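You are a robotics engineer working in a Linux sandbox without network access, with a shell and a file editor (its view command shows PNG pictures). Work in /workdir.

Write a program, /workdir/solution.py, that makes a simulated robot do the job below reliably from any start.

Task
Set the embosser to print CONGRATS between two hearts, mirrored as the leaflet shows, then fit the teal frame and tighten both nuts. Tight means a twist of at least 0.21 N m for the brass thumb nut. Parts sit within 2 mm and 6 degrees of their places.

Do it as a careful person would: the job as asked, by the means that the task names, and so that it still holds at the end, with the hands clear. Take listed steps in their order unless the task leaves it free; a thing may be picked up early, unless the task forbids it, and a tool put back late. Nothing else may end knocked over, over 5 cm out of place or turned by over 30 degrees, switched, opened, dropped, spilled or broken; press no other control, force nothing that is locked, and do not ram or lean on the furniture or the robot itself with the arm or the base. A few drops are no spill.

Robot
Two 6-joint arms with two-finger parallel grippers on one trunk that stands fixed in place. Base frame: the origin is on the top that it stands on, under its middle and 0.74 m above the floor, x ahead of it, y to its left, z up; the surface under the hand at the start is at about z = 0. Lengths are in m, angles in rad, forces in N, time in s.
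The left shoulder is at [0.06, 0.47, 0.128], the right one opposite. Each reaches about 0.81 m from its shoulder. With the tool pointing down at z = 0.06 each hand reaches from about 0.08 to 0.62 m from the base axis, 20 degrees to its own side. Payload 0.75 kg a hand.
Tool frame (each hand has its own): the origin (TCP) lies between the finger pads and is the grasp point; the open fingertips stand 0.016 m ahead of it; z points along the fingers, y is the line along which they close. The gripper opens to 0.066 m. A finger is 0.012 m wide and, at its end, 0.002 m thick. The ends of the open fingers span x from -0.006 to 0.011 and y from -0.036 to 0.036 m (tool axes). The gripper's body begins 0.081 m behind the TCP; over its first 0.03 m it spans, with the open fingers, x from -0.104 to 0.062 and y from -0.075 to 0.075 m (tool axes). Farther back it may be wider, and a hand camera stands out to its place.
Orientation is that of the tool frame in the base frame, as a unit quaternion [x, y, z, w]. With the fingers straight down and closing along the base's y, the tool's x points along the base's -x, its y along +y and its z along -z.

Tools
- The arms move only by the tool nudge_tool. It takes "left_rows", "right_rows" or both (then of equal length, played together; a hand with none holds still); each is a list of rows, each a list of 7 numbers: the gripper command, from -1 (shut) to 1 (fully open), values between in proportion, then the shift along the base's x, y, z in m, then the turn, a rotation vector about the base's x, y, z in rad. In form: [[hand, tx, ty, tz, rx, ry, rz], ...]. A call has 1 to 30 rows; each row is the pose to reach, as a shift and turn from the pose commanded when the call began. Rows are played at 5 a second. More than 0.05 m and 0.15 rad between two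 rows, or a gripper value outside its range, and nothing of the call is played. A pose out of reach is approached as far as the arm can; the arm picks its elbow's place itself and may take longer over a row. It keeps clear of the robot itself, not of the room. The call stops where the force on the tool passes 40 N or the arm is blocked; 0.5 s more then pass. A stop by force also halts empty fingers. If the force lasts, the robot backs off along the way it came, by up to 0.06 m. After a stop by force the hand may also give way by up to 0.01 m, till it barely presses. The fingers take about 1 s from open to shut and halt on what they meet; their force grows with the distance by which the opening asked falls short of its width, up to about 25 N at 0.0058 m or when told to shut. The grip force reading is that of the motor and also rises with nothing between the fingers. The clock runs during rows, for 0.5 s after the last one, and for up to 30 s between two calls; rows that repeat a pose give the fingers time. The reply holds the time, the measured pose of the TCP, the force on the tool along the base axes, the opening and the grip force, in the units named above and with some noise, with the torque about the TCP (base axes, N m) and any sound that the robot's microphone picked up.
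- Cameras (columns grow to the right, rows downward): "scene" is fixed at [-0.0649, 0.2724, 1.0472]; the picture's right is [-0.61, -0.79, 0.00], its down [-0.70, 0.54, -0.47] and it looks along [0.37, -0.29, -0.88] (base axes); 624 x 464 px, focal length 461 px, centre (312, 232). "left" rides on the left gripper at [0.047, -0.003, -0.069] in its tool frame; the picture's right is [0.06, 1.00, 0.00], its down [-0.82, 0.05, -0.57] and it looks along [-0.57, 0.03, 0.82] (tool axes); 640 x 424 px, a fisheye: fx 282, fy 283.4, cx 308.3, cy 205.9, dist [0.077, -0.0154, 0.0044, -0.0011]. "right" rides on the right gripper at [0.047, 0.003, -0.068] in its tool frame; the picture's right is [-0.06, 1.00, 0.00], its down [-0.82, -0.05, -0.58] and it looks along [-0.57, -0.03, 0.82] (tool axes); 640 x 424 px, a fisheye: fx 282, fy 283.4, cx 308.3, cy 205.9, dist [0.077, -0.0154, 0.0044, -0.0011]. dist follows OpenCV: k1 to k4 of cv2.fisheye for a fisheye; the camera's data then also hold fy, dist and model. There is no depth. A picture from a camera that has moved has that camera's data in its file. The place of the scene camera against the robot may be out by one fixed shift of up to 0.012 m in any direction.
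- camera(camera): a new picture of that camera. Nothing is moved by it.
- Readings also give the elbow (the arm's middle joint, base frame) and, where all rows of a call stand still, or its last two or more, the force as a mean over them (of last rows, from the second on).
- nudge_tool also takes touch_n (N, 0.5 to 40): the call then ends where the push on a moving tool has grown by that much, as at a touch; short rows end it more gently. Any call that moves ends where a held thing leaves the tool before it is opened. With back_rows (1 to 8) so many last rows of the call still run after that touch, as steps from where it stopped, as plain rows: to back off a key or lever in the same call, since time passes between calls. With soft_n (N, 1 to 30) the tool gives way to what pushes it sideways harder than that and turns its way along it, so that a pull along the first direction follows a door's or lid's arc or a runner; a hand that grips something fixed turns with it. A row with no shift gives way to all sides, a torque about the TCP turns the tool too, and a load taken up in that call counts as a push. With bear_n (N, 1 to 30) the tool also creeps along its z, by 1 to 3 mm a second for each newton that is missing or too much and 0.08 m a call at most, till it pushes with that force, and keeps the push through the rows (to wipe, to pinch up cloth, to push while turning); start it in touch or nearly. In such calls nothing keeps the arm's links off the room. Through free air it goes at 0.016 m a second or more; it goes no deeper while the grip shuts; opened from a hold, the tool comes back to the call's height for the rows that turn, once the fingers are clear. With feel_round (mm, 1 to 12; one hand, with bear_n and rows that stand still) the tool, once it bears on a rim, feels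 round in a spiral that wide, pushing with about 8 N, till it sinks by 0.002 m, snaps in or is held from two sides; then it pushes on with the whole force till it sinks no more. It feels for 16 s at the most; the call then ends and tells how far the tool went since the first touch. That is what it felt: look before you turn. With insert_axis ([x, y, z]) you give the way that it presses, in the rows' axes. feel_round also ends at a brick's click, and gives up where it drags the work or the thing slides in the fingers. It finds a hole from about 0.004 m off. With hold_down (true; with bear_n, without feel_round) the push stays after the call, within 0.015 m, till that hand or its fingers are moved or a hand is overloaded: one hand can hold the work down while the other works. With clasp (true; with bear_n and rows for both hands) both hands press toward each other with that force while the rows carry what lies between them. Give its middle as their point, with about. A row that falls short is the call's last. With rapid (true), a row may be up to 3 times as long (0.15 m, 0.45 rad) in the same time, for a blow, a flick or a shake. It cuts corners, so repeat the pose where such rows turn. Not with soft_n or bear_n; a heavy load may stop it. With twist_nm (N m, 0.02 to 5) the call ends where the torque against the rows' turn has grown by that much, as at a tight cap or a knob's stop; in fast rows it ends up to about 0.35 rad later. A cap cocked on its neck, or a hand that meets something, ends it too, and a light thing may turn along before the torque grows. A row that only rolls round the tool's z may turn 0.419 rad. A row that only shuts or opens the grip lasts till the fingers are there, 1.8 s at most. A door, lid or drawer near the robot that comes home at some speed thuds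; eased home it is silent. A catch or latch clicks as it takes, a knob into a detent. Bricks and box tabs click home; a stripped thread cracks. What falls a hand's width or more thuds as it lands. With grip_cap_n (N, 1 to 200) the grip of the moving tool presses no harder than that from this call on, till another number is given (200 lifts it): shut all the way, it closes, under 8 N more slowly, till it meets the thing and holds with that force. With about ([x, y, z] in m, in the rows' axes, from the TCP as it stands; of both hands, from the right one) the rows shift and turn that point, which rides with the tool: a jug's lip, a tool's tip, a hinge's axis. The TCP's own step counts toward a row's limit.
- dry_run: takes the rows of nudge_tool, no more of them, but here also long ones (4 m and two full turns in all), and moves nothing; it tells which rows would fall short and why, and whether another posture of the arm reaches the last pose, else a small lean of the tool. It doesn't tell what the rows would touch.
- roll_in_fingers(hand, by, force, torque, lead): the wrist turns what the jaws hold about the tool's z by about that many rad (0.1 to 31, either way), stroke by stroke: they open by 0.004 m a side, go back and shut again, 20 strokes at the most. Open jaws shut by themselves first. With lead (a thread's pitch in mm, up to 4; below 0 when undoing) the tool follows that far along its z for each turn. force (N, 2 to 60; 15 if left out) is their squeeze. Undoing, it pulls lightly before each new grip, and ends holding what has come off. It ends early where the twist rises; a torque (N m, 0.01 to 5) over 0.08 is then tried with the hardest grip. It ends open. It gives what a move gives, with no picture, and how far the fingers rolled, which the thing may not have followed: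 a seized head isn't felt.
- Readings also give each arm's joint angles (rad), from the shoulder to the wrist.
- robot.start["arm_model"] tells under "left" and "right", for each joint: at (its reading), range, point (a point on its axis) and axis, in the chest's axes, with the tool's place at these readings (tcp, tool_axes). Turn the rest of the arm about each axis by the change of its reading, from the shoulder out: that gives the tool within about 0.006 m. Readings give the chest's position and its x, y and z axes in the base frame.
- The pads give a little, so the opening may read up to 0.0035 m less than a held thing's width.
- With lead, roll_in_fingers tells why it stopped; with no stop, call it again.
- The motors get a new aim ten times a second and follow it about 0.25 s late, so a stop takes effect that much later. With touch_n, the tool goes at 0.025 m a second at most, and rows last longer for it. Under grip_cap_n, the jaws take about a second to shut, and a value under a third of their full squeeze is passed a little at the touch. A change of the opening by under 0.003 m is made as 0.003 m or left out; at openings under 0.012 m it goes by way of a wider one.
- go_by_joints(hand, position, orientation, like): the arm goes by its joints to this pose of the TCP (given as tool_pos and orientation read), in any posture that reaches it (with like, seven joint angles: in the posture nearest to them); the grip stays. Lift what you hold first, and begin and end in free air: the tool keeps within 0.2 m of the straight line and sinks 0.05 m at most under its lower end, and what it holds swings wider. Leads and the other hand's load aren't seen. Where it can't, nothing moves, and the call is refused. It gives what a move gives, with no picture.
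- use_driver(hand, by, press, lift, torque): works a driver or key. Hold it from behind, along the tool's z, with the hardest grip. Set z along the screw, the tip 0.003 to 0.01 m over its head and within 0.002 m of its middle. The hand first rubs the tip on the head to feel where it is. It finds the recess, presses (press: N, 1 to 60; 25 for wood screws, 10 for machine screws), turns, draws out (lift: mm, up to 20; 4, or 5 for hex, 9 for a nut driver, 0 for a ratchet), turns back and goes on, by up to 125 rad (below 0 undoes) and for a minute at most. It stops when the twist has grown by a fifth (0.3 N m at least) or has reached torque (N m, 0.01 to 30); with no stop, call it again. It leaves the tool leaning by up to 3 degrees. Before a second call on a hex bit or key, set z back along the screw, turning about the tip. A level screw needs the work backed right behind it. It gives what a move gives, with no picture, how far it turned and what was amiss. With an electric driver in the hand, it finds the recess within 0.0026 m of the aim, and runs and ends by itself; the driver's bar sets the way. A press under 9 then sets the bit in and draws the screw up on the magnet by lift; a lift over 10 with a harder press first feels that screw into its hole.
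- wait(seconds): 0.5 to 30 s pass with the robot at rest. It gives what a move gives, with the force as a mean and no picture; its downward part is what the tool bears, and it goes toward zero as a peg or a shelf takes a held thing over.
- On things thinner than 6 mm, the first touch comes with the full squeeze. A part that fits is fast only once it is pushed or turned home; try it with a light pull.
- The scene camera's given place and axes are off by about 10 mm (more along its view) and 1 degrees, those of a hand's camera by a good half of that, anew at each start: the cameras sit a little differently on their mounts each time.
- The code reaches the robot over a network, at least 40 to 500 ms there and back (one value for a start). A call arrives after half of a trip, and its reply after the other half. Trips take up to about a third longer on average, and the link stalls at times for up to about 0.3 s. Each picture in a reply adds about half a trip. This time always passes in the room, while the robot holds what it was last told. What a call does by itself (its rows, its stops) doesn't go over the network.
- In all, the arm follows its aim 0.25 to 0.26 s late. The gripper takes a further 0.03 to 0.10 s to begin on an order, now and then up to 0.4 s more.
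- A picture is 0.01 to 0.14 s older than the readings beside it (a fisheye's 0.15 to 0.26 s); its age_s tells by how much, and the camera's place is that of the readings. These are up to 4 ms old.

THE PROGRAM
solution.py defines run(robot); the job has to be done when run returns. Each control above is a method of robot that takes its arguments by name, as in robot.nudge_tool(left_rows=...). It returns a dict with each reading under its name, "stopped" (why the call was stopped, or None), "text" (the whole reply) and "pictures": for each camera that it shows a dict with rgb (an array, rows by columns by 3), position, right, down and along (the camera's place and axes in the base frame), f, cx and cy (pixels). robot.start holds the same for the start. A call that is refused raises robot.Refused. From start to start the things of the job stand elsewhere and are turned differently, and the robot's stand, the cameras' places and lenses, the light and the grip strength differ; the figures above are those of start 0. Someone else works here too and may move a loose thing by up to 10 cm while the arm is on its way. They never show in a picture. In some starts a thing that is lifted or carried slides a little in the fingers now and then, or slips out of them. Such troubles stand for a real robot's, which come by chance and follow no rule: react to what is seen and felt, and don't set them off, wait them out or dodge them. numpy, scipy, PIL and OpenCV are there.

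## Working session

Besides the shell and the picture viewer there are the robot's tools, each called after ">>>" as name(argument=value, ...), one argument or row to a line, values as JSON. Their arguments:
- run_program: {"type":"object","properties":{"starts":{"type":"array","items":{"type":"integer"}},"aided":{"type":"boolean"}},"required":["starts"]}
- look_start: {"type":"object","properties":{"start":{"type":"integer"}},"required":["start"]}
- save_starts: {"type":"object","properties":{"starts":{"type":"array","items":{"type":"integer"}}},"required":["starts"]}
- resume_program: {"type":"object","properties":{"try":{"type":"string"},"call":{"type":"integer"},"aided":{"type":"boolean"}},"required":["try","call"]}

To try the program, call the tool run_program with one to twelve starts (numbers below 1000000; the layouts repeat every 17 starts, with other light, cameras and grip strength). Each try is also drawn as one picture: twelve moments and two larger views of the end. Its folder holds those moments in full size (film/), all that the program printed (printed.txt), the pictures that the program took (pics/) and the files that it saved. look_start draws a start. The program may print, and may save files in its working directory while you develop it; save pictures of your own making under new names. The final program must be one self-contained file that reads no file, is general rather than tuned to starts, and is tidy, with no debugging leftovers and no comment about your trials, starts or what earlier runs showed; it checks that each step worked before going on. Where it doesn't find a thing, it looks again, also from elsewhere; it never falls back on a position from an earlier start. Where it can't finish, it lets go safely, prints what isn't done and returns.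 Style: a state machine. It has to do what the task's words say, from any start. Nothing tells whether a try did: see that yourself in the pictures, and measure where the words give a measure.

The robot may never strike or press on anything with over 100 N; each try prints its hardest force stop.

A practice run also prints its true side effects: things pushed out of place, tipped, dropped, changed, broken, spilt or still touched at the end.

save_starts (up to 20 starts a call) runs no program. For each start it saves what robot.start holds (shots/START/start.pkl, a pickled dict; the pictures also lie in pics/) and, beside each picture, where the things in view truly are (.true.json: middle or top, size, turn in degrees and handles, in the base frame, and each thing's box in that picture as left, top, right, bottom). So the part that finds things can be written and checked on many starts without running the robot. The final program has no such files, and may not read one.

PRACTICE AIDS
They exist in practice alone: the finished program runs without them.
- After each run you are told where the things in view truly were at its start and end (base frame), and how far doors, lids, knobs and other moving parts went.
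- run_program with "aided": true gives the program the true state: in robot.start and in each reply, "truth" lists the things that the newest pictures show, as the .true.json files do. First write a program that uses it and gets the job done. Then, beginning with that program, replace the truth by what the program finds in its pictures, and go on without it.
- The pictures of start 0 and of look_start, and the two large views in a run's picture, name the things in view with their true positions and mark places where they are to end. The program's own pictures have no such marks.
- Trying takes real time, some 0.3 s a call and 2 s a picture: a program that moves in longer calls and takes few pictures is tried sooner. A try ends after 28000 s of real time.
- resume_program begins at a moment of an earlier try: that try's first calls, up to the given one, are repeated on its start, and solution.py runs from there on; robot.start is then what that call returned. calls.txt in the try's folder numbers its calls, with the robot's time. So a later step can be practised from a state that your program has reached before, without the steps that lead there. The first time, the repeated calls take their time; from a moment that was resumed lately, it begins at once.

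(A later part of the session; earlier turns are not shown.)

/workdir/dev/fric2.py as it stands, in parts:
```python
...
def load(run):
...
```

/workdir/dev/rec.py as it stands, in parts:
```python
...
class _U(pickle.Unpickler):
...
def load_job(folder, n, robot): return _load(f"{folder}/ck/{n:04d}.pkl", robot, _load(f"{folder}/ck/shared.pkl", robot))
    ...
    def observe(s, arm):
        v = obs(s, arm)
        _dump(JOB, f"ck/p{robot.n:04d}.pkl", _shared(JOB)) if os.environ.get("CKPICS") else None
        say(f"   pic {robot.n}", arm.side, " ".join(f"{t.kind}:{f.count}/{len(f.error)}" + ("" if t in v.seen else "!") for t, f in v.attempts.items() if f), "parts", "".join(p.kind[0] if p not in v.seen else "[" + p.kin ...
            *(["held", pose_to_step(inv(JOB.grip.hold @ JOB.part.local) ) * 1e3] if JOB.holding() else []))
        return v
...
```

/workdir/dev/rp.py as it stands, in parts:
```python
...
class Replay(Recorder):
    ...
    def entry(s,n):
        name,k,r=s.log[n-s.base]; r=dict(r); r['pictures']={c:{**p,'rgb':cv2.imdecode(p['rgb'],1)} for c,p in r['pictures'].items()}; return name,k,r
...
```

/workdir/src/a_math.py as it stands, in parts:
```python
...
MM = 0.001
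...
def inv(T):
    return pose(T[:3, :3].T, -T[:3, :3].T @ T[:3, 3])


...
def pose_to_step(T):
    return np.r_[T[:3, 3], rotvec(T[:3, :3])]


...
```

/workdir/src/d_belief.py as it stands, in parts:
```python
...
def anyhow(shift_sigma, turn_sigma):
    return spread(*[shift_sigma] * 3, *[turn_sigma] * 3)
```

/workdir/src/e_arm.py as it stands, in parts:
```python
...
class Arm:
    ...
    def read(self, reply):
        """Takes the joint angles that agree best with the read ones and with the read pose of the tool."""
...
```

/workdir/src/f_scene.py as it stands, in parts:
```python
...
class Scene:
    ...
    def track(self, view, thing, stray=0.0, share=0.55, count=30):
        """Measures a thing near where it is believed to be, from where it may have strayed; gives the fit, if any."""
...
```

```bash
cd /workdir; grep -n "stroke" runs/021_start0/trace.txt | cut -c1-140; echo; grep -n "the right nut" runs/021_start1/trace.txt | head -12; awk '/choose the frame/{f=1} f' runs/021_start1/trace.txt | sed -n '20,75p' | cut -c1-200
```

```text
406:   stroke 459 3.0 0.1 False [-1.1 -0.1 20.4] h 5.76 yaw 119.0 0.045 [0.312, -0.127] -89.0
408:   stroke 465 3.0 0.1 False [ 0.2  1.  21.5] h 5.22 yaw 307.0 0.044 [0.312, -0.127] -89.0
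410:   stroke 469 3.0 0.1 False [ 0.4  0.4 19.2] h 4.72 yaw 144.0 0.044 [0.312, -0.127] -89.0
412:   stroke 474 3.0 0.1 False [ 0.1 -0.1 20.8] h 4.36 yaw 332.0 0.043 [0.311, -0.127] -89.0
414:   stroke 479 3.0 0.1 False [-0.7  0.9 20. ] h 3.89 yaw 161.0 0.043 [0.311, -0.127] -89.0
416:   stroke 486 3.0 0.1 False [ 0.7  0.9 21.7] h 3.47 yaw 351.0 0.042 [0.311, -0.127] -89.0
418:   stroke 490 3.0 0.1 False [ 0.1 -0.4 19.2] h 3.02 yaw 179.0 0.042 [0.311, -0.127] -89.0
420:   stroke 495 3.0 0.1 False [-0.2 -0.  20. ] h 2.55 yaw 9.0 0.041 [0.311, -0.127] -89.0
422:   stroke 499 3.0 0.1 False [-0.8 -0.7 20.8] h 2.07 yaw 199.0 0.041 [0.311, -0.127] -89.0
424:   stroke 503 3.0 0.1 False [-0.2  0.2 21.4] h 1.65 yaw 28.0 0.04 [0.31, -0.128] -90.0
426:   stroke 508 3.0 0.1 False [ 0.2  0.5 19.7] h 1.27 yaw 216.0 0.04 [0.31, -0.128] -90.0
428:   stroke 512 3.0 0.1 False [-0.5  0.5 19.3] h 0.81 yaw 50.0 0.04 [0.31, -0.128] -90.0
430:   stroke 517 2.2 0.1 False [ 0.4  0.8 21.3] h 0.54 yaw 284.0 0.039 [0.31, -0.128] -90.0
432:   stroke 522 2.2 0.1 True [ 0.1  1.3 21.6] h 0.48 yaw 270.0 0.039 [0.311, -0.128] -89.0
435:   stroke 529 0.6 0.33 False [ 2.5  0.5 20.3] h 0.47 yaw 265.0 0.039 [0.311, -0.128] -89.0
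437:   stroke 533 0.6 0.33 False [ 2.3  0.4 20.7] h 0.49 yaw 264.0 0.039 [0.311, -0.128] -89.0
439:   stroke 537 0.6 0.33 False [ 3.1  1.  21.1] h 0.57 yaw 263.0 0.039 [0.311, -0.128] -89.0
441:   stroke 542 0.6 0.33 False [ 2.9 -0.1 20.8] h 0.50 yaw 261.0 0.039 [0.311, -0.128] -89.0
443:   stroke 546 0.6 0.33 False [ 0.9 -0.9 20.3] h 0.52 yaw 260.0 0.039 [0.311, -0.128] -89.0
445:   stroke 550 0.6 0.3 False [ 0.9 -0.3 20.3] h 0.51 yaw 259.0 0.039 [0.311, -0.128] -89.0
447:   stroke 554 0.6 0.3 False [ 1.6  0.5 20.3] h 0.53 yaw 258.0 0.039 [0.311, -0.128] -89.0
449:   stroke 558 0.6 0.26 False [ 1.1 -0.7 20.2] h 0.56 yaw 258.0 0.039 [0.311, -0.128] -90.0
451:   stroke 562 0.6 0.26 False [ 1.9  0.3 20.3] h 0.52 yaw 257.0 0.039 [0.311, -0.128] -90.0
453:   stroke 566 0.6 0.26 False [ 1.5 -0.  20.3] h 0.48 yaw 256.0 0.039 [0.311, -0.128] -90.0
455:   stroke 570 0.6 0.26 False [ 1.9 -0.  20.1] h 0.40 yaw 256.0 0.039 [0.311, -0.128] -90.0
457:   stroke 575 0.6 0.24 True [ 1.7 -0.1 19.9] h 0.38 yaw 255.0 0.039 [0.31, -0.128] -90.0
485:   stroke 606 3.0 0.1 False [-0.6  0.3 21.1] h 5.71 yaw 240.0 0.045 [0.31, -0.127] -89.0
487:   stroke 611 3.0 0.1 False [-0.3  1.1 19.3] h 5.28 yaw 70.0 0.044 [0.309, -0.126] -89.0
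489:   stroke 618 3.0 0.1 False [-0.7 -0.4 19.1] h 4.98 yaw 266.0 0.044 [0.309, -0.126] -89.0
491:   stroke 624 3.0 0.1 False [-0.9  0.6 19.7] h 4.50 yaw 93.0 0.043 [0.309, -0.126] -89.0
493:   stroke 628 3.0 0.1 False [ 1.5 -0.3 19.8] h 4.12 yaw 282.0 0.043 [0.309, -0.126] -89.0
495:   stroke 632 3.0 0.1 False [ 1.3  0.  19.1] h 3.03 yaw 113.0 0.042 [0.309, -0.126] -89.0
497:   stroke 638 3.0 0.1 False [-0.8 -0.4 19.9] h 2.45 yaw 301.0 0.042 [0.309, -0.126] -89.0
499:   stroke 645 3.0 0.1 False [-1.  -0.1 20.8] h 1.91 yaw 132.0 0.041 [0.309, -0.126] -89.0
501:   stroke 652 3.0 0.1 False [-2.2  0.4 18.6] h 1.48 yaw 321.0 0.041 [0.309, -0.126] -89.0
503:   stroke 656 3.0 0.1 False [ 1.6 -0.4 20.8] h 0.97 yaw 149.0 0.04 [0.309, -0.126] -89.0
505:   stroke 660 2.2 0.1 False [ 0.4  0.7 20.6] h 0.65 yaw 24.0 0.04 [0.309, -0.126] -89.0
507:   stroke 664 2.2 0.1 False [ 1.2  0.1 20.6] h 0.25 yaw 259.0 0.04 [0.309, -0.126] -89.0
509:   stroke 671 2.2 0.1 False [ 0.5 -0.9 20.6] h -0.08 yaw 133.0 0.039 [0.309, -0.126] -89.0
511:   stroke 676 2.2 0.1 True [-0.6 -0.5 19.3] h -0.37 yaw 46.0 0.039 [0.309, -0.126] -89.0
514:   stroke 683 0.6 0.33 False [ 2.  -0.4 22.2] h -0.38 yaw 39.0 0.039 [0.309, -0.126] -89.0
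516:   stroke 689 0.6 0.33 False [ 2.9  0.  20.2] h -0.32 yaw 36.0 0.039 [0.309, -0.126] -89.0
518:   stroke 696 0.6 0.33 False [ 2.6 -1.2 21.3] h -0.30 yaw 34.0 0.039 [0.309, -0.126] -89.0
520:   stroke 703 0.6 0.33 False [ 2.2  0.6 21.6] h -0.37 yaw 33.0 0.039 [0.309, -0.126] -89.0
522:   stroke 707 0.6 0.33 False [ 2.6 -0.5 20.5] h -0.38 yaw 32.0 0.039 [0.309, -0.126] -89.0
524:   stroke 711 0.6 0.3 False [ 2.4 -1.  20. ] h -0.33 yaw 31.0 0.039 [0.309, -0.126] -89.0
526:   stroke 715 0.6 0.3 False [ 2.8 -0.8 19.7] h -0.29 yaw 31.0 0.039 [0.309, -0.126] -89.0
528:   stroke 720 0.6 0.26 True [ 0.5  0.  19.5] h -0.30 yaw 30.0 0.039 [0.309, -0.126] -89.0

255:265 t=543 approach the right nut right
257:268 t=553 grasp the right nut right
259:272 t=562 choose the right nut right
260:272 t=562 carry the right nut right
262:275 t=571 seat the right nut right
267:280 t=577 release the right nut right
269:283 t=583 verify the right nut right
272:284 t=583 choose the right nut right
274:284 t=583 approach the right nut right
276:288 t=598 grasp the right nut left
278:291 t=606 choose the right nut left
279:291 t=606 relay the right nut left
   opening 0.027
272 t=562 choose the right nut right
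272 t=562 carry the right nut right
   pic 275 right rail:105/134 frame:99/108 C:60/65 ♥:6/7! O:62/72 nut:52/59 parts P[E]n held [  0.6   1.    1.7   8.4 -13.3   0. ]
275 t=571 seat the right nut right
   pic 277 right rail:87/125 frame:96/105 C:61/65 ♥:57/61 O:66/72 nut:50/58 parts P[E]n held [  0.6   1.    1.6   7.2 -16.4   0.1]
   turn 278 [-3.9 -5.1  2. ] got [-0.  -0.2  0.5 -4.3 -7.2  2.1] at [-1.2 -0.3 15.8  1.5 14.  -0.7]
   turn 279 [25.] got [ 0.4 26.9 -0.3  0.7 -3.2 -0. ] at [ 0.3 -0.1  7.1  8.8 -8.4 -0.6]
   pic 280 right rail:84/120 frame:96/108 C:60/63 ♥:56/62 O:62/70 nut:53/58 parts P[E]n held [  0.6   1.    1.6   8.9 -21.8   0.1]
280 t=577 release the right nut right
   turn 281 [4.3] got [ 0.6  3.5 -0.1  0.1 -1.2 -0.3] at [ 0.3 -0.1  6.2  8.8 -5.   0.1]
283 t=583 verify the right nut right
   pic 284 right rail:125/147 frame:114/120 C:63/67 ♥:58/63 O:71/74 nut:50/61 parts P[E]n
   done False [  1.    0.3 -30.3   1.8  -0.5   0.1]
284 t=583 choose the right nut right
   grip left [397.9  90.6   0. ] direct False cost 12.0 open 0.046 q [0.86, 0.66, 1.28, -0.06, 1.22, 0.14] cpu 3.1
284 t=583 approach the right nut right
   pic 288 left rail:21/24! frame:42/46 ♥:45/58 parts PE[n]
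288 t=598 grasp the right nut left
   opening 0.027
291 t=606 choose the right nut left
291 t=606 relay the right nut left
   pic 293 left rail:15/15! frame:34/39 ♥:47/62 nut:48/54 parts PE held [-0.7  0.4 -0.1  4.9  5.2 -0. ]
297 t=621 choose the right nut left
   grip right [229.8  39.5   0. ] direct True cost 0.0 open 0.046 q [1.24, 0.76, 1.09, 0.02, 1.3, 0.22] cpu 2.8
297 t=621 approach the right nut left
   pic 302 right rail:21/22! frame:31/31 A:26/26 S:75/80 T:56/67 ♥:56/61 parts PE[n]
302 t=640 grasp the right nut right
   opening 0.0264
307 t=650 choose the right nut right
307 t=650 carry the right nut right
   pic 309 right rail:110/136 frame:94/109 C:55/63 ♥:2/7! O:64/73 nut:46/57 parts P[E] held [-0.5 -1.  -0.3  2.   6.3  0. ]
309 t=654 seat the right nut right
   pic 311 right rail:87/125 frame:99/106 C:59/64 ♥:39/45 O:63/72 nut:45/58 parts P[E] held [-0.6 -1.  -1.3  1.1 10.4  0. ]
   turn 312 [-7.4 -6.5  3.7] got [ 2.9 -0.4 -0.  -7.2 -0.9  9.2] at [  1.    1.4  23.6   0.6 -11.2   2.1]
   turn 313 [-5.3 -5.7  2.7] got [ 0.7  0.  -0.6 -3.1 -8.8  4.4] at [  3.1   1.8  23.8   1.3 -20.7  -0.1]
   turn 314 [-3.4  4.   1.7] got [ 0.3  0.3 -0.4 -0.1  0.2 -2.2] at [  3.2   1.9  23.8   1.2 -20.7   2.4]
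   turn 315 [-3.8  4.4  1.9] got [ 0.3  0.3 -0.1 -5.9  3.3  1.4] at [  2.8   0.7  23.7  -4.8 -19.    4.5]
   turn 316 [48.9] got [ -0.7  21.2 -12.8   0.5  11.9  -1.5] at [  3.3   0.8  20.  -11.2   0.5   5.2]
   pic 317 right rail:94/125 frame:99/112 C:61/64 ♥:39/53 O:60/71 nut:40/55 parts P[E] held [-0.7 -0.9 -4.8 -7.8 25.6 -0.1]
   turn 318 [53.3] got [  0.4  10.  -11.2  -0.3  16.1   0.3] at [ 3.1  0.8 23.2 -7.4 -0.1  5.4]
   pic 319 right rail:93/125 frame:98/114 C:59/63 ♥:41/45 O:68/71 nut:41/55 parts P[E] held [ -0.7  -0.8  -5.2 -10.4  31.1  -0.1]
   turn 320 [23.9] got [ 0.3  3.9 -5.4 -0.5  7.1 -1. ] at [ 3.3  0.8 23.9 -7.  -1.   7.5]
   pic 322 right rail:88/124 frame:106/114 C:60/63 ♥:36/41 O:65/71 nut:43/55 parts P[E] held [-0.5 -0.6 -5.5 -9.1 30.8 -0. ]
   turn 323 [50.5] got [  0.    9.  -10.8   0.2  15.3   0. ] at [ 3.   0.5 23.9 -2.8  4.  -1.9]
   pic 324 right rail:94/123 frame:95/112 C:60/63 ♥:40/43 O:67/71 nut:41/55 parts P[E] held [-0.5 -0.5 -5.7 -8.7 33.  -0. ]
   turn 325 [55.2] got [ -0.2  12.4 -14.7  -0.1  21.4  -2.4] at [ 2.9  0.3 23.9 -9.6 19.7 -0.4]
   pic 326 right rail:93/124 frame:97/108 C:61/64 ♥:40/45 O:69/72 nut:42/55 parts P[E] held [-0.4 -0.4 -6.  -8.9 36.9 -0. ]
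   turn 327 [25.7] got [ 0.3  5.  -6.8 -1.2  9.5  0.5] at [  3.    0.2  24.5 -12.6  22.6  -0.7]
   pic 329 right rail:86/124 frame:98/113 C:59/62 ♥:33/39 O:65/71 nut:44/54 parts P[E] held [-0.4 -0.3 -6.2 -8.5 40.2  0. ]
   turn 330 [ 3.  -0.3 -1.6] got [-0.4 -0.2 -0.1  0.9  0.1 -0.3] at [  2.9   0.3  25.1   4.4 -26.1  -1.2]
331 t=683 recover the right nut right
332 t=685 choose the right nut right
332 t=685 carry the right nut right
   pic 334 right rail:107/134 frame:96/116 C:54/60 O:65/71 nut:42/54 parts P[E] held [-0.4 -0.2 -6.2 -8.5 43.2  0. ]
334 t=687 seat the right nut right
```

```bash
cd /workdir; tail -42 runs/021_start3/trace.txt | cut -c1-200; grep stroke runs/021_start3/trace.txt | cut -c1-140 | head -30; echo; awk '/tile 10/{f=1} f' runs/021_start4/trace.txt | head -40 | cut -c1-200
```

```text
   pic 821 left rail:51/53 frame:37/80! parts EP
821 t=1888 choose the left nut left
821 t=1888 search the left nut left
   pic 823 left rail:18/18! frame:7/13! parts EP
823 t=1891 choose the left nut left
823 t=1891 search the left nut left
   pic 826 right rail:25/25! frame:34/35 parts [E]P
826 t=1901 choose the left nut right
826 t=1901 search the left nut right
   pic 828 right rail:9/9! parts EP
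828 t=1905 choose the left nut right
828 t=1905 search the left nut right
   pic 830 right  parts E[P]
830 t=1911 choose the left nut right
830 t=1911 search the left nut right
   pic 832 right rail:10/18! frame:14/41! parts E[P]
832 t=1917 choose the left nut right
832 t=1917 search the left nut right
   pic 834 right  parts EP
834 t=1924 choose the left nut right
834 t=1924 search the left nut right
   pic 836 right rail:86/86 frame:60/69 S:54/58 ♥:57/59 A:30/36 T:50/50 parts EP
836 t=1931 choose the left nut right
836 t=1931 search the left nut right
   pic 838 right rail:24/24! frame:42/51 S:66/68 ♥:64/68 parts EP
838 t=1934 choose the left nut right
838 t=1934 search the left nut right
   pic 840 right rail:72/74 frame:113/125 S:57/60 ♥:7/7! T:66/68 parts EP
840 t=1938 choose the left nut right
840 t=1938 search the left nut right
   pic 843 left  parts EP
843 t=1950 choose the left nut left
843 t=1950 search the left nut left
   pic 846 right rail:82/82 frame:55/55 O:34/34 R:64/64 S:105/106 ♥:70/85 A:70/74 T:74/75 G:48/49 N:36/41 parts EP
846 t=1962 choose the left nut right
846 t=1962 search the left nut right
   pic 849 left rail:17/27! frame:13/35! parts EP
849 t=1975 choose the left nut left
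849 t=1975 search the left nut left
   pic 851 left rail:58/65 frame:48/132! parts EP[n]
851 t=1979 choose the left nut left
851 t=1979 finish the left nut left
   stroke 386 3.0 0.1 False [ 0.4  0.  20.2] h 5.79 yaw 83.0 0.045 [0.401, -0.125] -90.0
   stroke 391 3.0 0.1 False [-0.7 -0.7 20.7] h 5.32 yaw 272.0 0.044 [0.401, -0.125] -90.0
   stroke 396 3.0 0.1 False [ 0.4  0.5 20.1] h 4.94 yaw 113.0 0.044 [0.4, -0.125] -90.0
   stroke 401 3.0 0.1 False [-0.3  0.1 20.2] h 4.33 yaw 302.0 0.043 [0.4, -0.125] -90.0
   stroke 408 3.0 0.1 False [-0.3  0.1 19.3] h 3.89 yaw 142.0 0.043 [0.4, -0.125] -90.0
   stroke 412 3.0 0.1 False [-0.2  0.4 20.8] h 3.33 yaw 331.0 0.042 [0.4, -0.125] -90.0
   stroke 417 3.0 0.1 False [ 0.  -0.4 20.3] h 2.92 yaw 171.0 0.042 [0.4, -0.125] -90.0
   stroke 423 3.0 0.1 False [ 0.8 -0.6 21.6] h 2.48 yaw 359.0 0.042 [0.4, -0.125] -90.0
   stroke 428 3.0 0.1 False [ 0.2  1.2 20.8] h 1.98 yaw 198.0 0.041 [0.4, -0.125] -90.0
   stroke 433 3.0 0.1 False [-0.1 -0.1 20.4] h 1.67 yaw 25.0 0.041 [0.4, -0.125] -90.0
   stroke 438 3.0 0.1 False [-0.4  0.9 20. ] h 1.24 yaw 227.0 0.04 [0.4, -0.125] -90.0
   stroke 442 3.0 0.1 False [ 0.7  0.5 19.8] h 0.80 yaw 48.0 0.04 [0.4, -0.125] -90.0
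   stroke 448 2.2 0.1 False [ 1.  -0.4 19.8] h 0.44 yaw 282.0 0.039 [0.399, -0.125] -90.0
   stroke 455 2.2 0.1 True [ 0.7  0.1 20.7] h 0.27 yaw 240.0 0.039 [0.399, -0.125] -90.0
   stroke 463 0.6 0.33 True [ 4.9  2.1 24.7] h 0.21 yaw 229.0 0.039 [0.398, -0.125] -91.0

373 t=771 search tile 10 (heart) right
   pic 375 right rail:160/162 frame:53/53 T:81/89 R:103/112 S:96/100 A:99/106 N:128/146 C:110/114 ♥:77/91 G:104/119 O:124/140 parts EPn[n]
375 t=776 choose tile 10 (heart) right
375 t=776 search tile 10 (heart) right
   pic 377 right rail:46/51 frame:100/100 parts [E]Pnn
377 t=780 choose tile 10 (heart) right
377 t=780 search tile 10 (heart) right
   pic 379 right rail:49/52 frame:100/100 parts [E]Pnn
379 t=783 choose tile 10 (heart) right
379 t=783 search tile 10 (heart) right
   pic 381 right  parts [E][P]n[n]
381 t=787 choose tile 10 (heart) right
381 t=787 search tile 10 (heart) right
   pic 383 right rail:27/27! parts E[P]n[n]
383 t=791 choose tile 10 (heart) right
383 t=791 search tile 10 (heart) right
   pic 385 right rail:26/26! frame:75/75 parts E[P]nn
385 t=795 choose tile 10 (heart) right
385 t=795 search tile 10 (heart) right
   pic 387 right  parts EPnn
387 t=798 choose tile 10 (heart) right
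387 t=798 search tile 10 (heart) right
   pic 390 right rail:118/118 frame:88/95 T:66/72 R:90/92 S:65/71 A:73/78 N:91/100 G:93/94 O:91/96 parts EP[n]n
390 t=807 choose tile 10 (heart) right
390 t=807 search tile 10 (heart) right
   pic 394 left  parts EPnn
394 t=823 choose tile 10 (heart) left
394 t=823 search tile 10 (heart) left
   pic 396 left rail:103/109 frame:121/122 parts EP[n]n
396 t=826 choose tile 10 (heart) left
396 t=826 search tile 10 (heart) left
   pic 398 left rail:54/63 parts EP[n]n
398 t=830 choose tile 10 (heart) left
398 t=830 search tile 10 (heart) left
   pic 400 left  parts EPnn
400 t=833 choose tile 10 (heart) left
400 t=833 search tile 10 (heart) left
   pic 403 right rail:69/69 frame:98/99 T:20/20 R:121/125 A:105/118 N:30/31 ♥:13/13! G:105/107 parts EPnn
403 t=844 choose tile 10 (heart) right
403 t=844 search tile 10 (heart) right
```

```bash
cd /workdir; cat dev/rp.py; cat dev/lib.py | head -50
```

```text
import re
exec(open('/workdir/dev/lib.py').read()); exec(open('/workdir/dev/rec.py').read())
class Done(BaseException): pass
class Replay(Recorder):
    class Refused(Exception): pass
    def __init__(s, run, n=0, stop=10**9):
        s.log=pickle.load(open(f'/workdir/runs/{run}/log.pkl','rb')); s.start=s.log[0][2]; s.stop=stop; s.clock=0; s.now=[]
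        m=re.findall(r'^RESUME *= *\(.*, *(\d+)\)',open(f'/workdir/runs/{run}/solution.py').read(),re.M); s.base=int(m[-1]) if m else 0; s.n=n
    def entry(s,n):
        name,k,r=s.log[n-s.base]; r=dict(r); r['pictures']={c:{**p,'rgb':cv2.imdecode(p['rgb'],1)} for c,p in r['pictures'].items()}; return name,k,r
    def __getattr__(s,name):
        def call(**k):
            s.n+=1
            if s.n>s.stop or s.n-s.base>=len(s.log): raise Done()
            nm,_,r=s.entry(s.n); assert nm==name,(s.n,nm,name); s.clock=r.get('clock',s.clock); s.now=r.get('truth',s.now); return r
        return call
def job_at(run,n):
    """the job's state just before call n is answered (n is a picture), by feeding readings"""
    cks=sorted(int(f[:4]) for f in os.listdir(f'/workdir/runs/{run}/ck') if f[0] in '01'); k=max(c for c in cks if c<n)
    R=REP.get(run) or REP.setdefault(run,Replay(run)); R.n=k; job=load_job(f'/workdir/runs/{run}',k,R)
    for i in range(k+1,n):
        nm,kw,r=R.entry(i); R.n=i
        if nm=='camera': R.n=i-1; job.scene.observe(job.right if kw['camera']=='right' else job.left)
        else:
            for a in job.scene.arms: a.read(r) if a.side+'_rows' in kw or kw.get('hand')==a.side else None
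    R.n=n-1
    return job,R,(job.right if R.entry(n)[1]['camera']=='right' else job.left)
REP={}
def show(run,n,sc=3,box=None,draw=True):
    job,R,arm=job_at(run,n); v=job.scene.observe(arm); im=big(R.entry(n)[2]['pictures'][arm.side]['rgb'],sc)
    if draw:
        for t,f in v.attempts.items(): drawfit(im,arm.lens,f,sc,{'rail':(255,128,0),'frame':(0,255,255)}.get(t.kind,(0,255,0)))
    if box: im=im[box[1]*sc:box[3]*sc,box[0]*sc:box[2]*sc].copy()
    return label(im,f'{run} {n}'),job,v
if __name__=='__main__':
    run=sys.argv[1]; sc=int(sys.argv[2]); box=eval(sys.argv[3]); cols=int(sys.argv[4])
    sheet([show(run,abs(int(n)),sc,box,int(n)>0)[0] for n in sys.argv[5:]],cols,'/workdir/dev/a.png')
import glob,os,json,pickle,sys
exec(''.join(open(f).read() for f in sorted(glob.glob('/workdir/src/*.py'))))
np.set_printoptions(precision=3,suppress=True,linewidth=190)
_L={}
def lens_of(p):
    k=(p['f'],p['cx'],p['cy'])
    if k not in _L: _L[k]=Lens(p)
    return _L[k]
def camT(p): return pose(orthonormal([p['right'],p['down'],p['along']]),p['position'])
def toolT(r,h): return pose(Rotation.from_quat(r[h+'_orientation']).as_matrix(),r[h+'_tool_pos'])
def loadpic(f):
    d=json.load(open(f[:-4]+'.json')); d['rgb']=cv2.imread(f)[:,:,::-1].copy(); return d
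def big(rgb,sc): return cv2.resize(np.ascontiguousarray(rgb[:,:,::-1]),None,fx=sc,fy=sc,interpolation=cv2.INTER_CUBIC)
def dots(im,uv,col,sc,r=1):
    for u in np.atleast_2d(uv):
        if np.all(np.abs(u)<5000): cv2.circle(im,tuple(np.round(((u+.5)*sc-.5)*16).astype(int).tolist()),r*16,col,-1,cv2.LINE_AA,4)
def drawfit(im,lens,fit,sc,col=(0,255,0)):
    if fit is None: return
    uv=lens.project(apply(fit.T,fit.rows[:,:3])); dots(im,uv[fit.error<1],col,sc,2); dots(im,uv[fit.error>=1],col,sc,3); dots(im,uv[fit.error>=1],(0,0,255),sc,2)
def sheet(ims,cols,name):
    ims=list(ims); H=max(i.shape[0] for i in ims); W=max(i.shape[1] for i in ims)
    ims=[np.pad(i,((0,H-i.shape[0]),(0,W-i.shape[1]),(0,0))) for i in ims]
    while len(ims)%cols: ims.append(np.zeros_like(ims[0]))
    cv2.imwrite(name,np.vstack([np.hstack(ims[k:k+cols]) for k in range(0,len(ims),cols)]))
def label(im,t,y=15,col=(0,255,255)): cv2.putText(im,str(t),(4,y),0,.5,col,1,cv2.LINE_AA); return im
def nominal_mount(h):
    return pose(Rotation.from_euler('xyz',[-35.08,0,86.55 if h=='left' else 93.45],True).as_matrix(),[.0471,-.0026 if h=='left' else .0026,-.0684])
```

```bash
cd /workdir; awk '/the left nut/{f=1} f' runs/021_start3/trace.txt | head -75 | cut -c1-200; echo; grep -n -B12 -A12 "recover" runs/021_start4/trace.txt | cut -c1-200 | head -70;  grep -n "t=" runs/021_start4/trace.txt | grep -n "tile 10" | head -3
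```

```text
464 t=1006 search the left nut right
   pic 466 right rail:24/25! frame:43/43 parts [E]PG
466 t=1010 choose the left nut right
466 t=1010 search the left nut right
   pic 468 right rail:40/42 frame:62/73 parts EPG
468 t=1014 choose the left nut right
468 t=1014 search the left nut right
   pic 470 right rail:45/47 frame:67/74 parts EPG
470 t=1017 choose the left nut right
470 t=1017 search the left nut right
   pic 472 right rail:14/19! frame:13/23! parts EPG
472 t=1021 choose the left nut right
472 t=1021 search the left nut right
   pic 474 right rail:30/30 frame:28/29! parts EPG
474 t=1025 choose the left nut right
474 t=1025 search the left nut right
   pic 476 right rail:93/97 frame:58/64 nut:72/74 parts EPG
476 t=1028 choose the left nut right
476 t=1028 search the left nut right
   pic 478 right  parts EPG[n]
478 t=1033 choose the left nut right
   grip right [ 619.5 -394.3    0. ] direct False cost 12.0 open 0.046 q [0.14, 0.88, 0.87, 0.07, 1.42, 1.23] cpu 2.5
478 t=1033 approach the left nut right
   pic 481 right  parts EPG[n]
481 t=1043 grasp the left nut right
   opening 0.0262
487 t=1055 choose the left nut right
487 t=1055 relay the left nut right
   pic 490 right rail:39/40 frame:86/93 nut:51/59 parts EPG held [-0.4  0.8  1.9 -0.3 -0.6 -0. ]
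494 t=1076 choose the left nut right
   grip left [335.8  -4.9   0. ] direct True cost 2.0 open 0.046 q [1.05, 0.73, 1.13, 0.02, 1.28, 0.08] cpu 2.2
494 t=1076 approach the left nut right
   pic 498 left rail:57/60 frame:105/114 S:59/73 ♥:25/27 parts EPG[n]
498 t=1093 grasp the left nut left
   opening 0.0262
501 t=1101 choose the left nut left
501 t=1101 carry the left nut left
   pic 503 left rail:109/120 frame:81/101 S:17/58! T:33/66! nut:51/59 parts EPG held [-1.9  3.4 -0.7 11.7  7.  -0. ]
503 t=1104 seat the left nut left
   pic 505 left rail:101/107 frame:80/100 S:28/71! ♥:31/60! T:28/66! nut:53/59 parts EPG held [-1.9  3.5 -0.6 14.   7.7  0. ]
   turn 506 [ 0.2 -4.1  0.1] got [-0.3  0.3 -1.6 -0.8  0.1 -0.1] at [-0.   0.4 15.1 -1.3  2.3 -3.6]
   turn 507 [ 1.7 -3.   0.1] got [  0.5   0.4   5.2   0.9 -16.    0.2] at [ 2.  -0.8 13.2 -5.5 -6.7 -4.1]
   turn 508 [-0.4  8.9 -0.1] got [ -0.2   0.1 -11.5   0.8  24.2  -0.1] at [-1.   0.3 16.3 -1.3  6.3 -3.8]
   turn 509 [-0.5 -7.4  0.1] got [  0.2  -0.1   1.7  -0.5 -10.1   0.1] at [ 0.7 -0.4 15.7 -3.7 -1.5 -4. ]
   turn 510 [13.8] got [-0.2  8.7 -0.5 -0.4 -1.8 -0.1] at [ 0.5 -0.1 10.7 -0.9  4.6 -4. ]
   pic 511 left rail:98/106 frame:79/98 S:29/71! ♥:30/60! T:33/66! nut:53/59 parts EPG held [-1.9  3.5 -0.6 14.2  7.6  0. ]
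   turn 512 [9.1] got [ 1.  -0.5  4.   3.  -8.9  0.3] at [ 1.2 -1.9 10.5 -6.5  0.3 -4.7]
   pic 513 left rail:96/106 frame:79/99 S:35/71! ♥:33/60! T:30/66! nut:43/59 parts EPG held [-2.   3.6  0.1 13.6  7.8 -0. ]
   turn 514 [-10.2] got [ 0.3 -7.2  3.  -1.9 -7.2  0.1] at [  3.   -2.   13.2  -7.4 -11.2  -4.6]
   pic 516 left rail:96/106 frame:81/99 S:30/71! ♥:28/60! T:35/66! nut:42/59 parts EPG held [-2.1  3.7  0.4 13.7  7.5  0. ]
   pic 518 left rail:104/107 frame:84/102 S:29/70! ♥:31/59! T:34/66! nut:42/59 parts EPG held [-2.1  3.8  0.5 12.8  6.4  0. ]
   turn 519 [ 0.3 -9.   0.2] got [  0.1   0.8  11.    0.3 -19.6   0. ] at [ 0.3 -0.4 10.8  0.3  1.1 -0.1]
   turn 520 [5.2] got [ 0.2  1.6  0.6 -0.1 -3.3  0.1] at [ 0.7 -0.6  9.6  0.   0.1 -0.3]
   pic 521 left rail:94/106 frame:82/101 S:34/71! ♥:35/60! T:34/66! nut:41/59 parts EPG held [-2.2  3.9  0.6 11.7  5.6  0. ]
   turn 522 [6.2] got [-0.1 -2.   4.5  0.8 -4.9 -0.1] at [ 0.9 -1.2  9.5 -0.7 -1.2 -0.1]
   pic 523 left rail:95/106 frame:82/101 S:36/71! ♥:31/59! T:31/66! nut:43/59 parts EPG held [-2.2  3.9  0.7 11.4  5.8  0. ]
   turn 524 [-11.] got [  0.4  -2.8 -10.8  -1.3   8.3   0.2] at [ 1.6 -1.4 14.3 -0.9 -6.7 -0.3]
   pic 526 left rail:99/107 frame:83/101 S:30/71! ♥:34/60! T:34/66! nut:40/59 parts EPG held [-2.2  4.   0.8 10.5  5.7  0. ]
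   turn 527 [-4.  -2.6 -0.2] got [-0.1 -0.2 -1.  -5.8 -0.9 -0. ] at [ 0.6  0.7 14.4  7.9 -2.2  0.2]
   turn 528 [ 2.1 -1.   0.1] got [-0.1  0.2  0.7  1.3  0.8 -0. ] at [ 0.1  0.6 14.1  7.4 -0.   0.2]
   turn 529 [11.] got [ 0.1  5.1  5.4  1.7 -6.6  0. ] at [-0.2  0.3  9.4  7.3  4.5 -0.1]
   pic 530 left rail:98/106 frame:81/101 S:37/71! ♥:28/60! T:32/66! nut:43/59 parts EPG held [-2.2  4.   0.8  9.5  5.2  0. ]
   turn 531 [5.8] got [ 0.1  4.6 -8.5  0.   4.4  0. ] at [ 0.1 -0.   9.3  8.4  5.7 -0.1]
   pic 532 left rail:93/106 frame:80/100 S:32/71! ♥:29/59! T:35/66! nut:45/59 parts EPG held [-2.2  4.1  0.9  8.7  4.1  0. ]
   turn 533 [-11.2] got [-0.4 -4.7  7.3  1.9 -3.6 -0.2] at [-0.2 -0.1  9.9  7.1  6.4  0.1]
   pic 535 left rail:102/107 frame:85/103 S:33/69! ♥:29/59! T:33/64! nut:44/59 parts EPG held [-2.2  4.1  1.   8.   4.1  0. ]
   pic 537 left rail:92/107 frame:82/100 S:33/71! ♥:30/59! T:37/66! nut:40/59 parts EPG held [-2.3  4.2  1.1  6.9  2.   0. ]
   turn 538 [14.2] got [-0.2 12.1 -1.8 -0.1  1.1 -0.1] at [-0.   0.2  9.3  5.4  8.6  1.1]
   pic 539 left rail:95/107 frame:83/100 S:36/71! ♥:28/60! T:31/66! nut:43/59 parts EPG held [-2.3  4.2  1.   6.3  1.1  0. ]
   turn 540 [5.6] got [ 0.1  2.6 -5.3 -0.3 -2.1  0. ] at [ 1.2 -0.2  9.5  4.7  5.   0.8]
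   pic 541 left rail:94/107 frame:79/98 S:35/71! ♥:26/60! T:37/66! nut:42/59 parts EPG held [-2.2  4.2  1.1  5.4  0.2  0. ]
   turn 542 [-11.2] got [ 0.2  0.3 -7.  -1.6  8.6 -1.1] at [ 0.9 -0.1 11.3  7.8  6.6 -0.5]
   pic 544 left rail:98/107 frame:85/102 S:31/70! ♥:36/59! T:34/65! nut:41/59 parts EPG held [-2.2  4.2  1.1  4.6 -0.4  0. ]
   pic 546 left rail:97/107 frame:83/102 S:30/72! ♥:34/59! nut:42/59 parts EPG held [-2.3  4.3  1.1  3.8 -1.2  0. ]
   turn 547 [ 7.2 -7.   0.3] got [ -0.3   0.6 -21.    6.2  10.5  -0.2] at [ 0.4 -0.6 19.6 -2.6 -2.8  1.6]

125-   pic 142 right rail:100/100 frame:101/102 parts TRSE[A]NPnGn
126-142 t=322 choose tile 3 (O) right
127-142 t=322 search tile 3 (O) right
128-   pic 144 right rail:127/142 frame:45/45 parts TR[S]E[A][N]PnGn
129-144 t=325 choose tile 3 (O) right
130-144 t=325 search tile 3 (O) right
131-   pic 146 right rail:59/59 frame:16/16! parts T[R]SEANPnGn[O]
132-146 t=329 choose tile 3 (O) right
133-   grip right [ 113.4 -337.4   -0. ] direct True cost 0.2 open 0.038 q [1.16, -0.48, 2.73, 0.01, 0.89, 1.25] cpu 0.2
134-146 t=329 approach tile 3 (O) right
135-   pic 149 right rail:13/30! frame:19/19! parts [T]RSEANPnGn[O]
136-149 t=335 grasp tile 3 (O) right
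137:150 t=337 recover tile 3 (O) right
138-152 t=340 choose tile 3 (O) right
139-   grip right [ 112.9 -337.5   -0. ] direct True cost 1.4 open 0.038 q [1.2, -0.49, 2.74, 0.01, 0.89, -1.86] cpu 0.1
140-152 t=340 approach tile 3 (O) right
141-   pic 156 right  parts T[R]SEANPnGn[O]
142-156 t=350 choose tile 3 (O) right
143-   grip right [ 114.2 -337.6   -0. ] direct True cost 0.4 open 0.038 q [1.19, -0.48, 2.74, 0.01, 0.88, -1.87] cpu 0.2
144-156 t=350 approach tile 3 (O) right
145-   pic 159 right  parts T[R]SEANPnGn[O]
146-159 t=353 choose tile 3 (O) right
147-   grip right [ 114.3 -337.6   -0. ] direct True cost 0.6 open 0.038 q [1.19, -0.48, 2.74, 0.01, 0.88, -1.85] cpu 0.1
148-159 t=353 approach tile 3 (O) right
149-   pic 162 right  parts T[R]SEANPnGn[O]
150-162 t=356 choose tile 3 (O) right
151-   grip right [ 114.5 -337.5   -0. ] direct True cost 0.4 open 0.038 q [1.19, -0.48, 2.74, 0.01, 0.88, -1.86] cpu 0.2
152-162 t=356 approach tile 3 (O) right
153-   pic 165 right  parts T[R]SEANPnGn[O]
154-165 t=358 grasp tile 3 (O) right
155:167 t=362 recover tile 3 (O) right
156-169 t=366 choose tile 3 (O) right
157-   grip right [ 114.6 -337.6   -0. ] direct False cost 12.2 open 0.038 q [1.17, -0.47, 2.73, 0.01, 0.88, -0.3] cpu 0.1
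158-169 t=366 approach tile 3 (O) right
159-   pic 173 right rail:68/92 parts T[R]SEANPnGn[O]
160-173 t=376 choose tile 3 (O) right
161-   grip right [ 114.7 -338.1   -0. ] direct False cost 12.0 open 0.038 q [1.17, -0.47, 2.73, 0.01, 0.88, -0.3] cpu 0.3
162-173 t=376 approach tile 3 (O) right
163-   pic 176 right rail:65/87 parts T[R]SEANPnGn[O]
164-176 t=379 grasp tile 3 (O) right
165-   opening 0.0164
166-181 t=389 choose tile 3 (O) right
167-181 t=389 relay tile 3 (O) right
148:348:373 t=771 search tile 10 (heart) right
149:350:375 t=776 choose tile 10 (heart) right
150:351:375 t=776 search tile 10 (heart) right
```

```bash
cd /workdir; cat > dev/t20.py <<'E'
exec(open('/workdir/dev/rp.py').read().split("if __name__")[0])
run='021_start1'
R=Replay(run,283); job=load_job(f'/workdir/runs/{run}',283,R)
print('before',job.part.local[:3,3]*1e3)
v=job.scene.observe(job.arm); print('obs',job.part.local[:3,3]*1e3, v.attempts[job.part].count, len(v.attempts[job.part].error))
f=job.scene.track(v,job.part,anyhow(2*MM,.08)); print('track',job.part.local[:3,3]*1e3,pose_to_step(inv(job.step.home)@job.part.local)*1e3)
R=Replay('021_start4')
for n in (150,166,167):
    nm,k,r=R.entry(n); print(n,r['stopped'],[l for l in r['text'].split('\n') if not l.startswith(('left_','chest'))], np.array(k['right_rows'])[[0,-1]].round(3).tolist())
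print(R.entry(148)[2]['right_joint angles'],R.entry(166)[2]['right_joint angles'])
print(R.start['arm_model']['right']['range'])
E
python3 dev/t20.py; grep -n "t=" runs/021_start4/trace.txt | awk '{print $4,$5,$6}' | uniq -c | head -30; grep -n "♥\]" runs/021_start4/trace.txt | cut -c1-150; python3 - <<'E'
import pickle
L=pickle.load(open('/workdir/runs/021_start4/log.pkl','rb'))
last=None
for i,(n,k,r) in enumerate(L):
    h=[(x['centre'],x['yaw'],x.get('tilt')) for x in r.get('truth',[]) if 'heart' in x['name'] and x['centre'][1]>0]
    if h and h!=last: print(i,n,h); last=h
E
```

```text
before [143.   0.  36.]
obs [143.2  -0.1  36.3] 50 61
track [143.7  -0.8  37.8] [  1.    0.2   7.8 -17.8 -28.2   0.1]
150 None ['clock: 336.9', 'right_tool_pos: [0.1155, -0.3354, 0.0589]', 'right_orientation: [0.044, 0.999, -0.004, -0.008]', 'right_wrist_force: [-1.0, 0.6, 3.5]', 'right_torque: [-0.11, 0.0, -0.01]', 'right_opening: 0.0378', 'right_gripper_force: 0.1', 'right_joint angles: [1.164, -0.557, 0.0, 2.674, 0.014, 1.04, 1.244]', 'right_elbow: [0.0171, -0.569, 0.414]', "right hand out of reach, approached as far as the arm can: row 5 (row 5: the arm would meet the robot's body; short by 0.005 m and 0.0 rad)", "right joints allow a turn about the tool's z of: [0.0, 0.0]"] [[0.152, -0.001, 0.0, -0.005, -0.015, 0.006, -0.0], [0.152, -0.002, 0.0, -0.049, -0.015, 0.011, 0.008]]
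166 None ['clock: 360.6', 'right_tool_pos: [0.1128, -0.335, 0.0559]', 'right_orientation: [0.999, -0.051, -0.002, -0.004]', 'right_wrist_force: [0.0, -0.7, 3.9]', 'right_torque: [-0.09, 0.03, 0.09]', 'right_opening: 0.0378', 'right_gripper_force: 0.1', 'right_joint angles: [1.19, -0.572, 0.0, 2.693, 0.007, 1.012, -1.854]', 'right_elbow: [0.0181, -0.574, 0.4131]', "right hand out of reach, approached as far as the arm can: row 6 (row 6: the arm would meet the robot's body; short by 0.003 m and 0.0 rad)", "right joints allow a turn about the tool's z of: [0.0, 0.0]"] [[0.152, -0.002, -0.001, -0.005, -0.013, 0.005, 0.001], [0.152, -0.0, -0.002, -0.051, -0.021, 0.01, -0.01]]
167 None ['clock: 362.1', 'right_tool_pos: [0.112, -0.3371, 0.0619]', 'right_orientation: [0.999, -0.05, -0.004, -0.002]', 'right_wrist_force: [-2.1, 0.7, 3.3]', 'right_torque: [-0.09, 0.02, -0.05]', 'right_opening: 0.0378', 'right_gripper_force: 0.2', 'right_joint angles: [1.185, -0.592, 0.0, 2.681, 0.009, 1.052, -1.862]', 'right_elbow: [0.0159, -0.5791, 0.4101]', "right hand out of reach, approached as far as the arm can: row 4 (row 4: the arm would meet the robot's body; short by 0.006 m and 0.0 rad)", "right joints allow a turn about the tool's z of: [0.0, 0.0]"] [[0.152, -0.002, -0.002, 0.015, 0.002, -0.003, 0.006], [0.152, -0.001, -0.001, -0.007, -0.002, 0.003, -0.001]]
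[1.164, -0.616, 0.0, 2.635, 0.01, 1.124, 1.255] [1.19, -0.572, 0.0, 2.693, 0.007, 1.012, -1.854]
[[-3.05433, 3.05433], [-1.81514, 1.22173], [0.0, 0.0], [0.03491, 3.10669], [-3.05433, 3.05433], [-1.8326, 2.19911], [-3.05433, 3.05433]]
      2 right  
      1 left  
     20 tile 1 (heart)
      8 tile 2 (C)
     59 tile 3 (O)
     10 tile 4 (N)
     13 tile 5 (G)
      8 tile 6 (R)
      8 tile 7 (A)
      8 tile 8 (T)
     10 tile 9 (S)
     74 tile 10 (heart)
5:   pic 7 right rail:185/188 frame:179/180 parts Tn[R][S][♥][E][A]
11:   pic 20 left rail:237/245 frame:188/190 parts TRS♥EANPC[♥][n]
13:   pic 24 left rail:147/152 frame:125/127 parts TRS♥EANPC[♥][n][G]
14:   pic 26 left rail:141/155 frame:26/27! parts TR[S][♥]EANPC[♥][n][G]
15:   pic 28 left rail:34/43 frame:41/44 parts TR[S]♥EANPC[♥]nG
19:   pic 32 right rail:69/94 parts TR[S][♥]E[A]NPC♥nG
29:   pic 45 left rail:14/14! frame:25/27! parts TRSEANPC[♥]nG
38:   pic 62 right rail:63/66 frame:51/70 parts TR[S]EANPC[♥]nG
42:   pic 66 right rail:164/190 frame:78/83 parts TRSEANPC[♥][n]G
0 start [([0.306, 0.117, 0.013], -130.0, 0)]
33 nudge_tool [([0.233, 0.056, 0.013], -74.0, 0), ([0.306, 0.117, 0.013], -130.0, 0)]
50 nudge_tool [([0.233, 0.056, 0.013], -74.0, 0), ([0.305, 0.118, 0.013], -131.0, 0)]
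51 nudge_tool [([0.233, 0.056, 0.013], -74.0, 0), ([0.304, 0.118, 0.057], -131.0, 0)]
52 nudge_tool [([0.233, 0.056, 0.013], -74.0, 0), ([0.234, 0.058, 0.057], -130.0, 0)]
54 nudge_tool [([0.235, 0.053, 0.013], -74.0, 0), ([0.235, 0.054, 0.038], -131.0, 1)]
55 nudge_tool [([0.235, 0.051, 0.013], -74.0, 0), ([0.235, 0.052, 0.038], -131.0, 2)]
56 nudge_tool [([0.246, 0.045, 0.013], -74.0, 1), ([0.231, 0.053, 0.035], -131.0, 28)]
57 nudge_tool [([0.246, 0.045, 0.013], -74.0, 0), ([0.16, 0.051, 0.009], -33.0, 90)]
71 nudge_tool [([0.245, 0.045, 0.013], -74.0, 0), ([0.16, 0.051, 0.009], -33.0, 90)]
72 nudge_tool [([0.245, 0.043, 0.054], -74.0, 1), ([0.16, 0.051, 0.009], -33.0, 90)]
73 nudge_tool [([0.16, 0.051, 0.009], -33.0, 90)]
```

```bash
cd /workdir; sed -n 1,48p runs/021_start4/trace.txt | cut -c1-170; python3 dev/rp.py 021_start4 1 None 2 -32 -45 -53 -62
```

```text
0 t=0 find_rail  right
   pic 3 right  parts 
3 t=8 survey  right
   pic 5 right rail:251/259 frame:111/111 parts [T][n]
   pic 7 right rail:185/188 frame:179/180 parts Tn[R][S][♥][E][A]
   pic 9 right rail:159/162 frame:166/167 parts [T]n[R]S♥[E][A][N]
   pic 11 right rail:27/28! frame:48/50 parts [T][n]RS♥[E][A][N][P]
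   pic 13 right rail:97/98 frame:44/44 parts [T]RS♥EAN[P][C]
   pic 15 right rail:88/90 frame:87/87 parts TRS♥EAN[P][C]
   pic 17 right  parts TRS♥EANPC
   pic 20 left rail:237/245 frame:188/190 parts TRS♥EANPC[♥][n]
   pic 22 left frame:16/16! parts TRS♥EANPC♥n[G]
   pic 24 left rail:147/152 frame:125/127 parts TRS♥EANPC[♥][n][G]
   pic 26 left rail:141/155 frame:26/27! parts TR[S][♥]EANPC[♥][n][G]
   pic 28 left rail:34/43 frame:41/44 parts TR[S]♥EANPC[♥]nG
28 t=59 choose  left
   grip right [165.7 -14.5   0. ] direct True cost 0.4 open 0.038 q [1.33, 0.5, 1.51, 0.02, 1.13, 2.57] cpu 1.0
28 t=59 approach tile 1 (heart) left
   pic 32 right rail:69/94 parts TR[S][♥]E[A]NPC♥nG
32 t=74 grasp tile 1 (heart) right
   opening 0.0378
36 t=84 choose tile 1 (heart) right
   grip right [165.4 -13.9  -0.1] direct True cost 3.6 open 0.038 q [1.34, 0.52, 1.48, 0.01, 1.14, -0.57] cpu 1.1
36 t=84 approach tile 1 (heart) right
   pic 40 right rail:32/43 parts TRSEANPC♥nG
40 t=94 choose tile 1 (heart) right
   grip left [301.1 115.9  -0.1] direct False cost 14.0 open 0.038 q [1.09, 0.44, 1.66, -0.29, 1.09, 1.99] cpu 0.8
40 t=94 approach tile 1 (heart) right
   pic 45 left rail:14/14! frame:25/27! parts TRSEANPC[♥]nG
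45 t=114 grasp tile 1 (heart) left
   opening 0.0179
51 t=125 choose tile 1 (heart) left
51 t=125 relay tile 1 (heart) left
   pic 53 left rail:66/71 frame:43/49 ♥:45/63 parts TRSEANPCnG held [ 1.   0.1  0.3  2.6 -0.2 -2.4]
57 t=137 choose tile 1 (heart) left
   grip right [233.5  50.    0. ] direct True cost 0.4 open 0.038 q [1.24, 0.78, 1.0, 0.01, 1.36, -2.75] cpu 0.1
57 t=137 approach tile 1 (heart) left
   pic 62 right rail:63/66 frame:51/70 parts TR[S]EANPC[♥]nG
62 t=155 choose tile 1 (heart) right
   grip right [243.3  46.9  -0. ] direct True cost 0.8 open 0.038 q [1.22, 0.79, 1.0, 0.01, 1.35, 2.53] cpu 0.1
62 t=155 approach tile 1 (heart) right
   pic 66 right rail:164/190 frame:78/83 parts TRSEANPC[♥][n]G
66 t=168 grasp tile 1 (heart) right
   opening 0.0179
72 t=180 choose tile 1 (heart) right
72 t=180 carry tile 1 (heart) right
   pic 74 right rail:61/61 frame:48/48 ♥:59/71 parts TRSE[A]NPCnG[n] held [ -0.8   0.8   0.8  -9.2 -10.3   0.8]
74 t=184 seat tile 1 (heart) right
```

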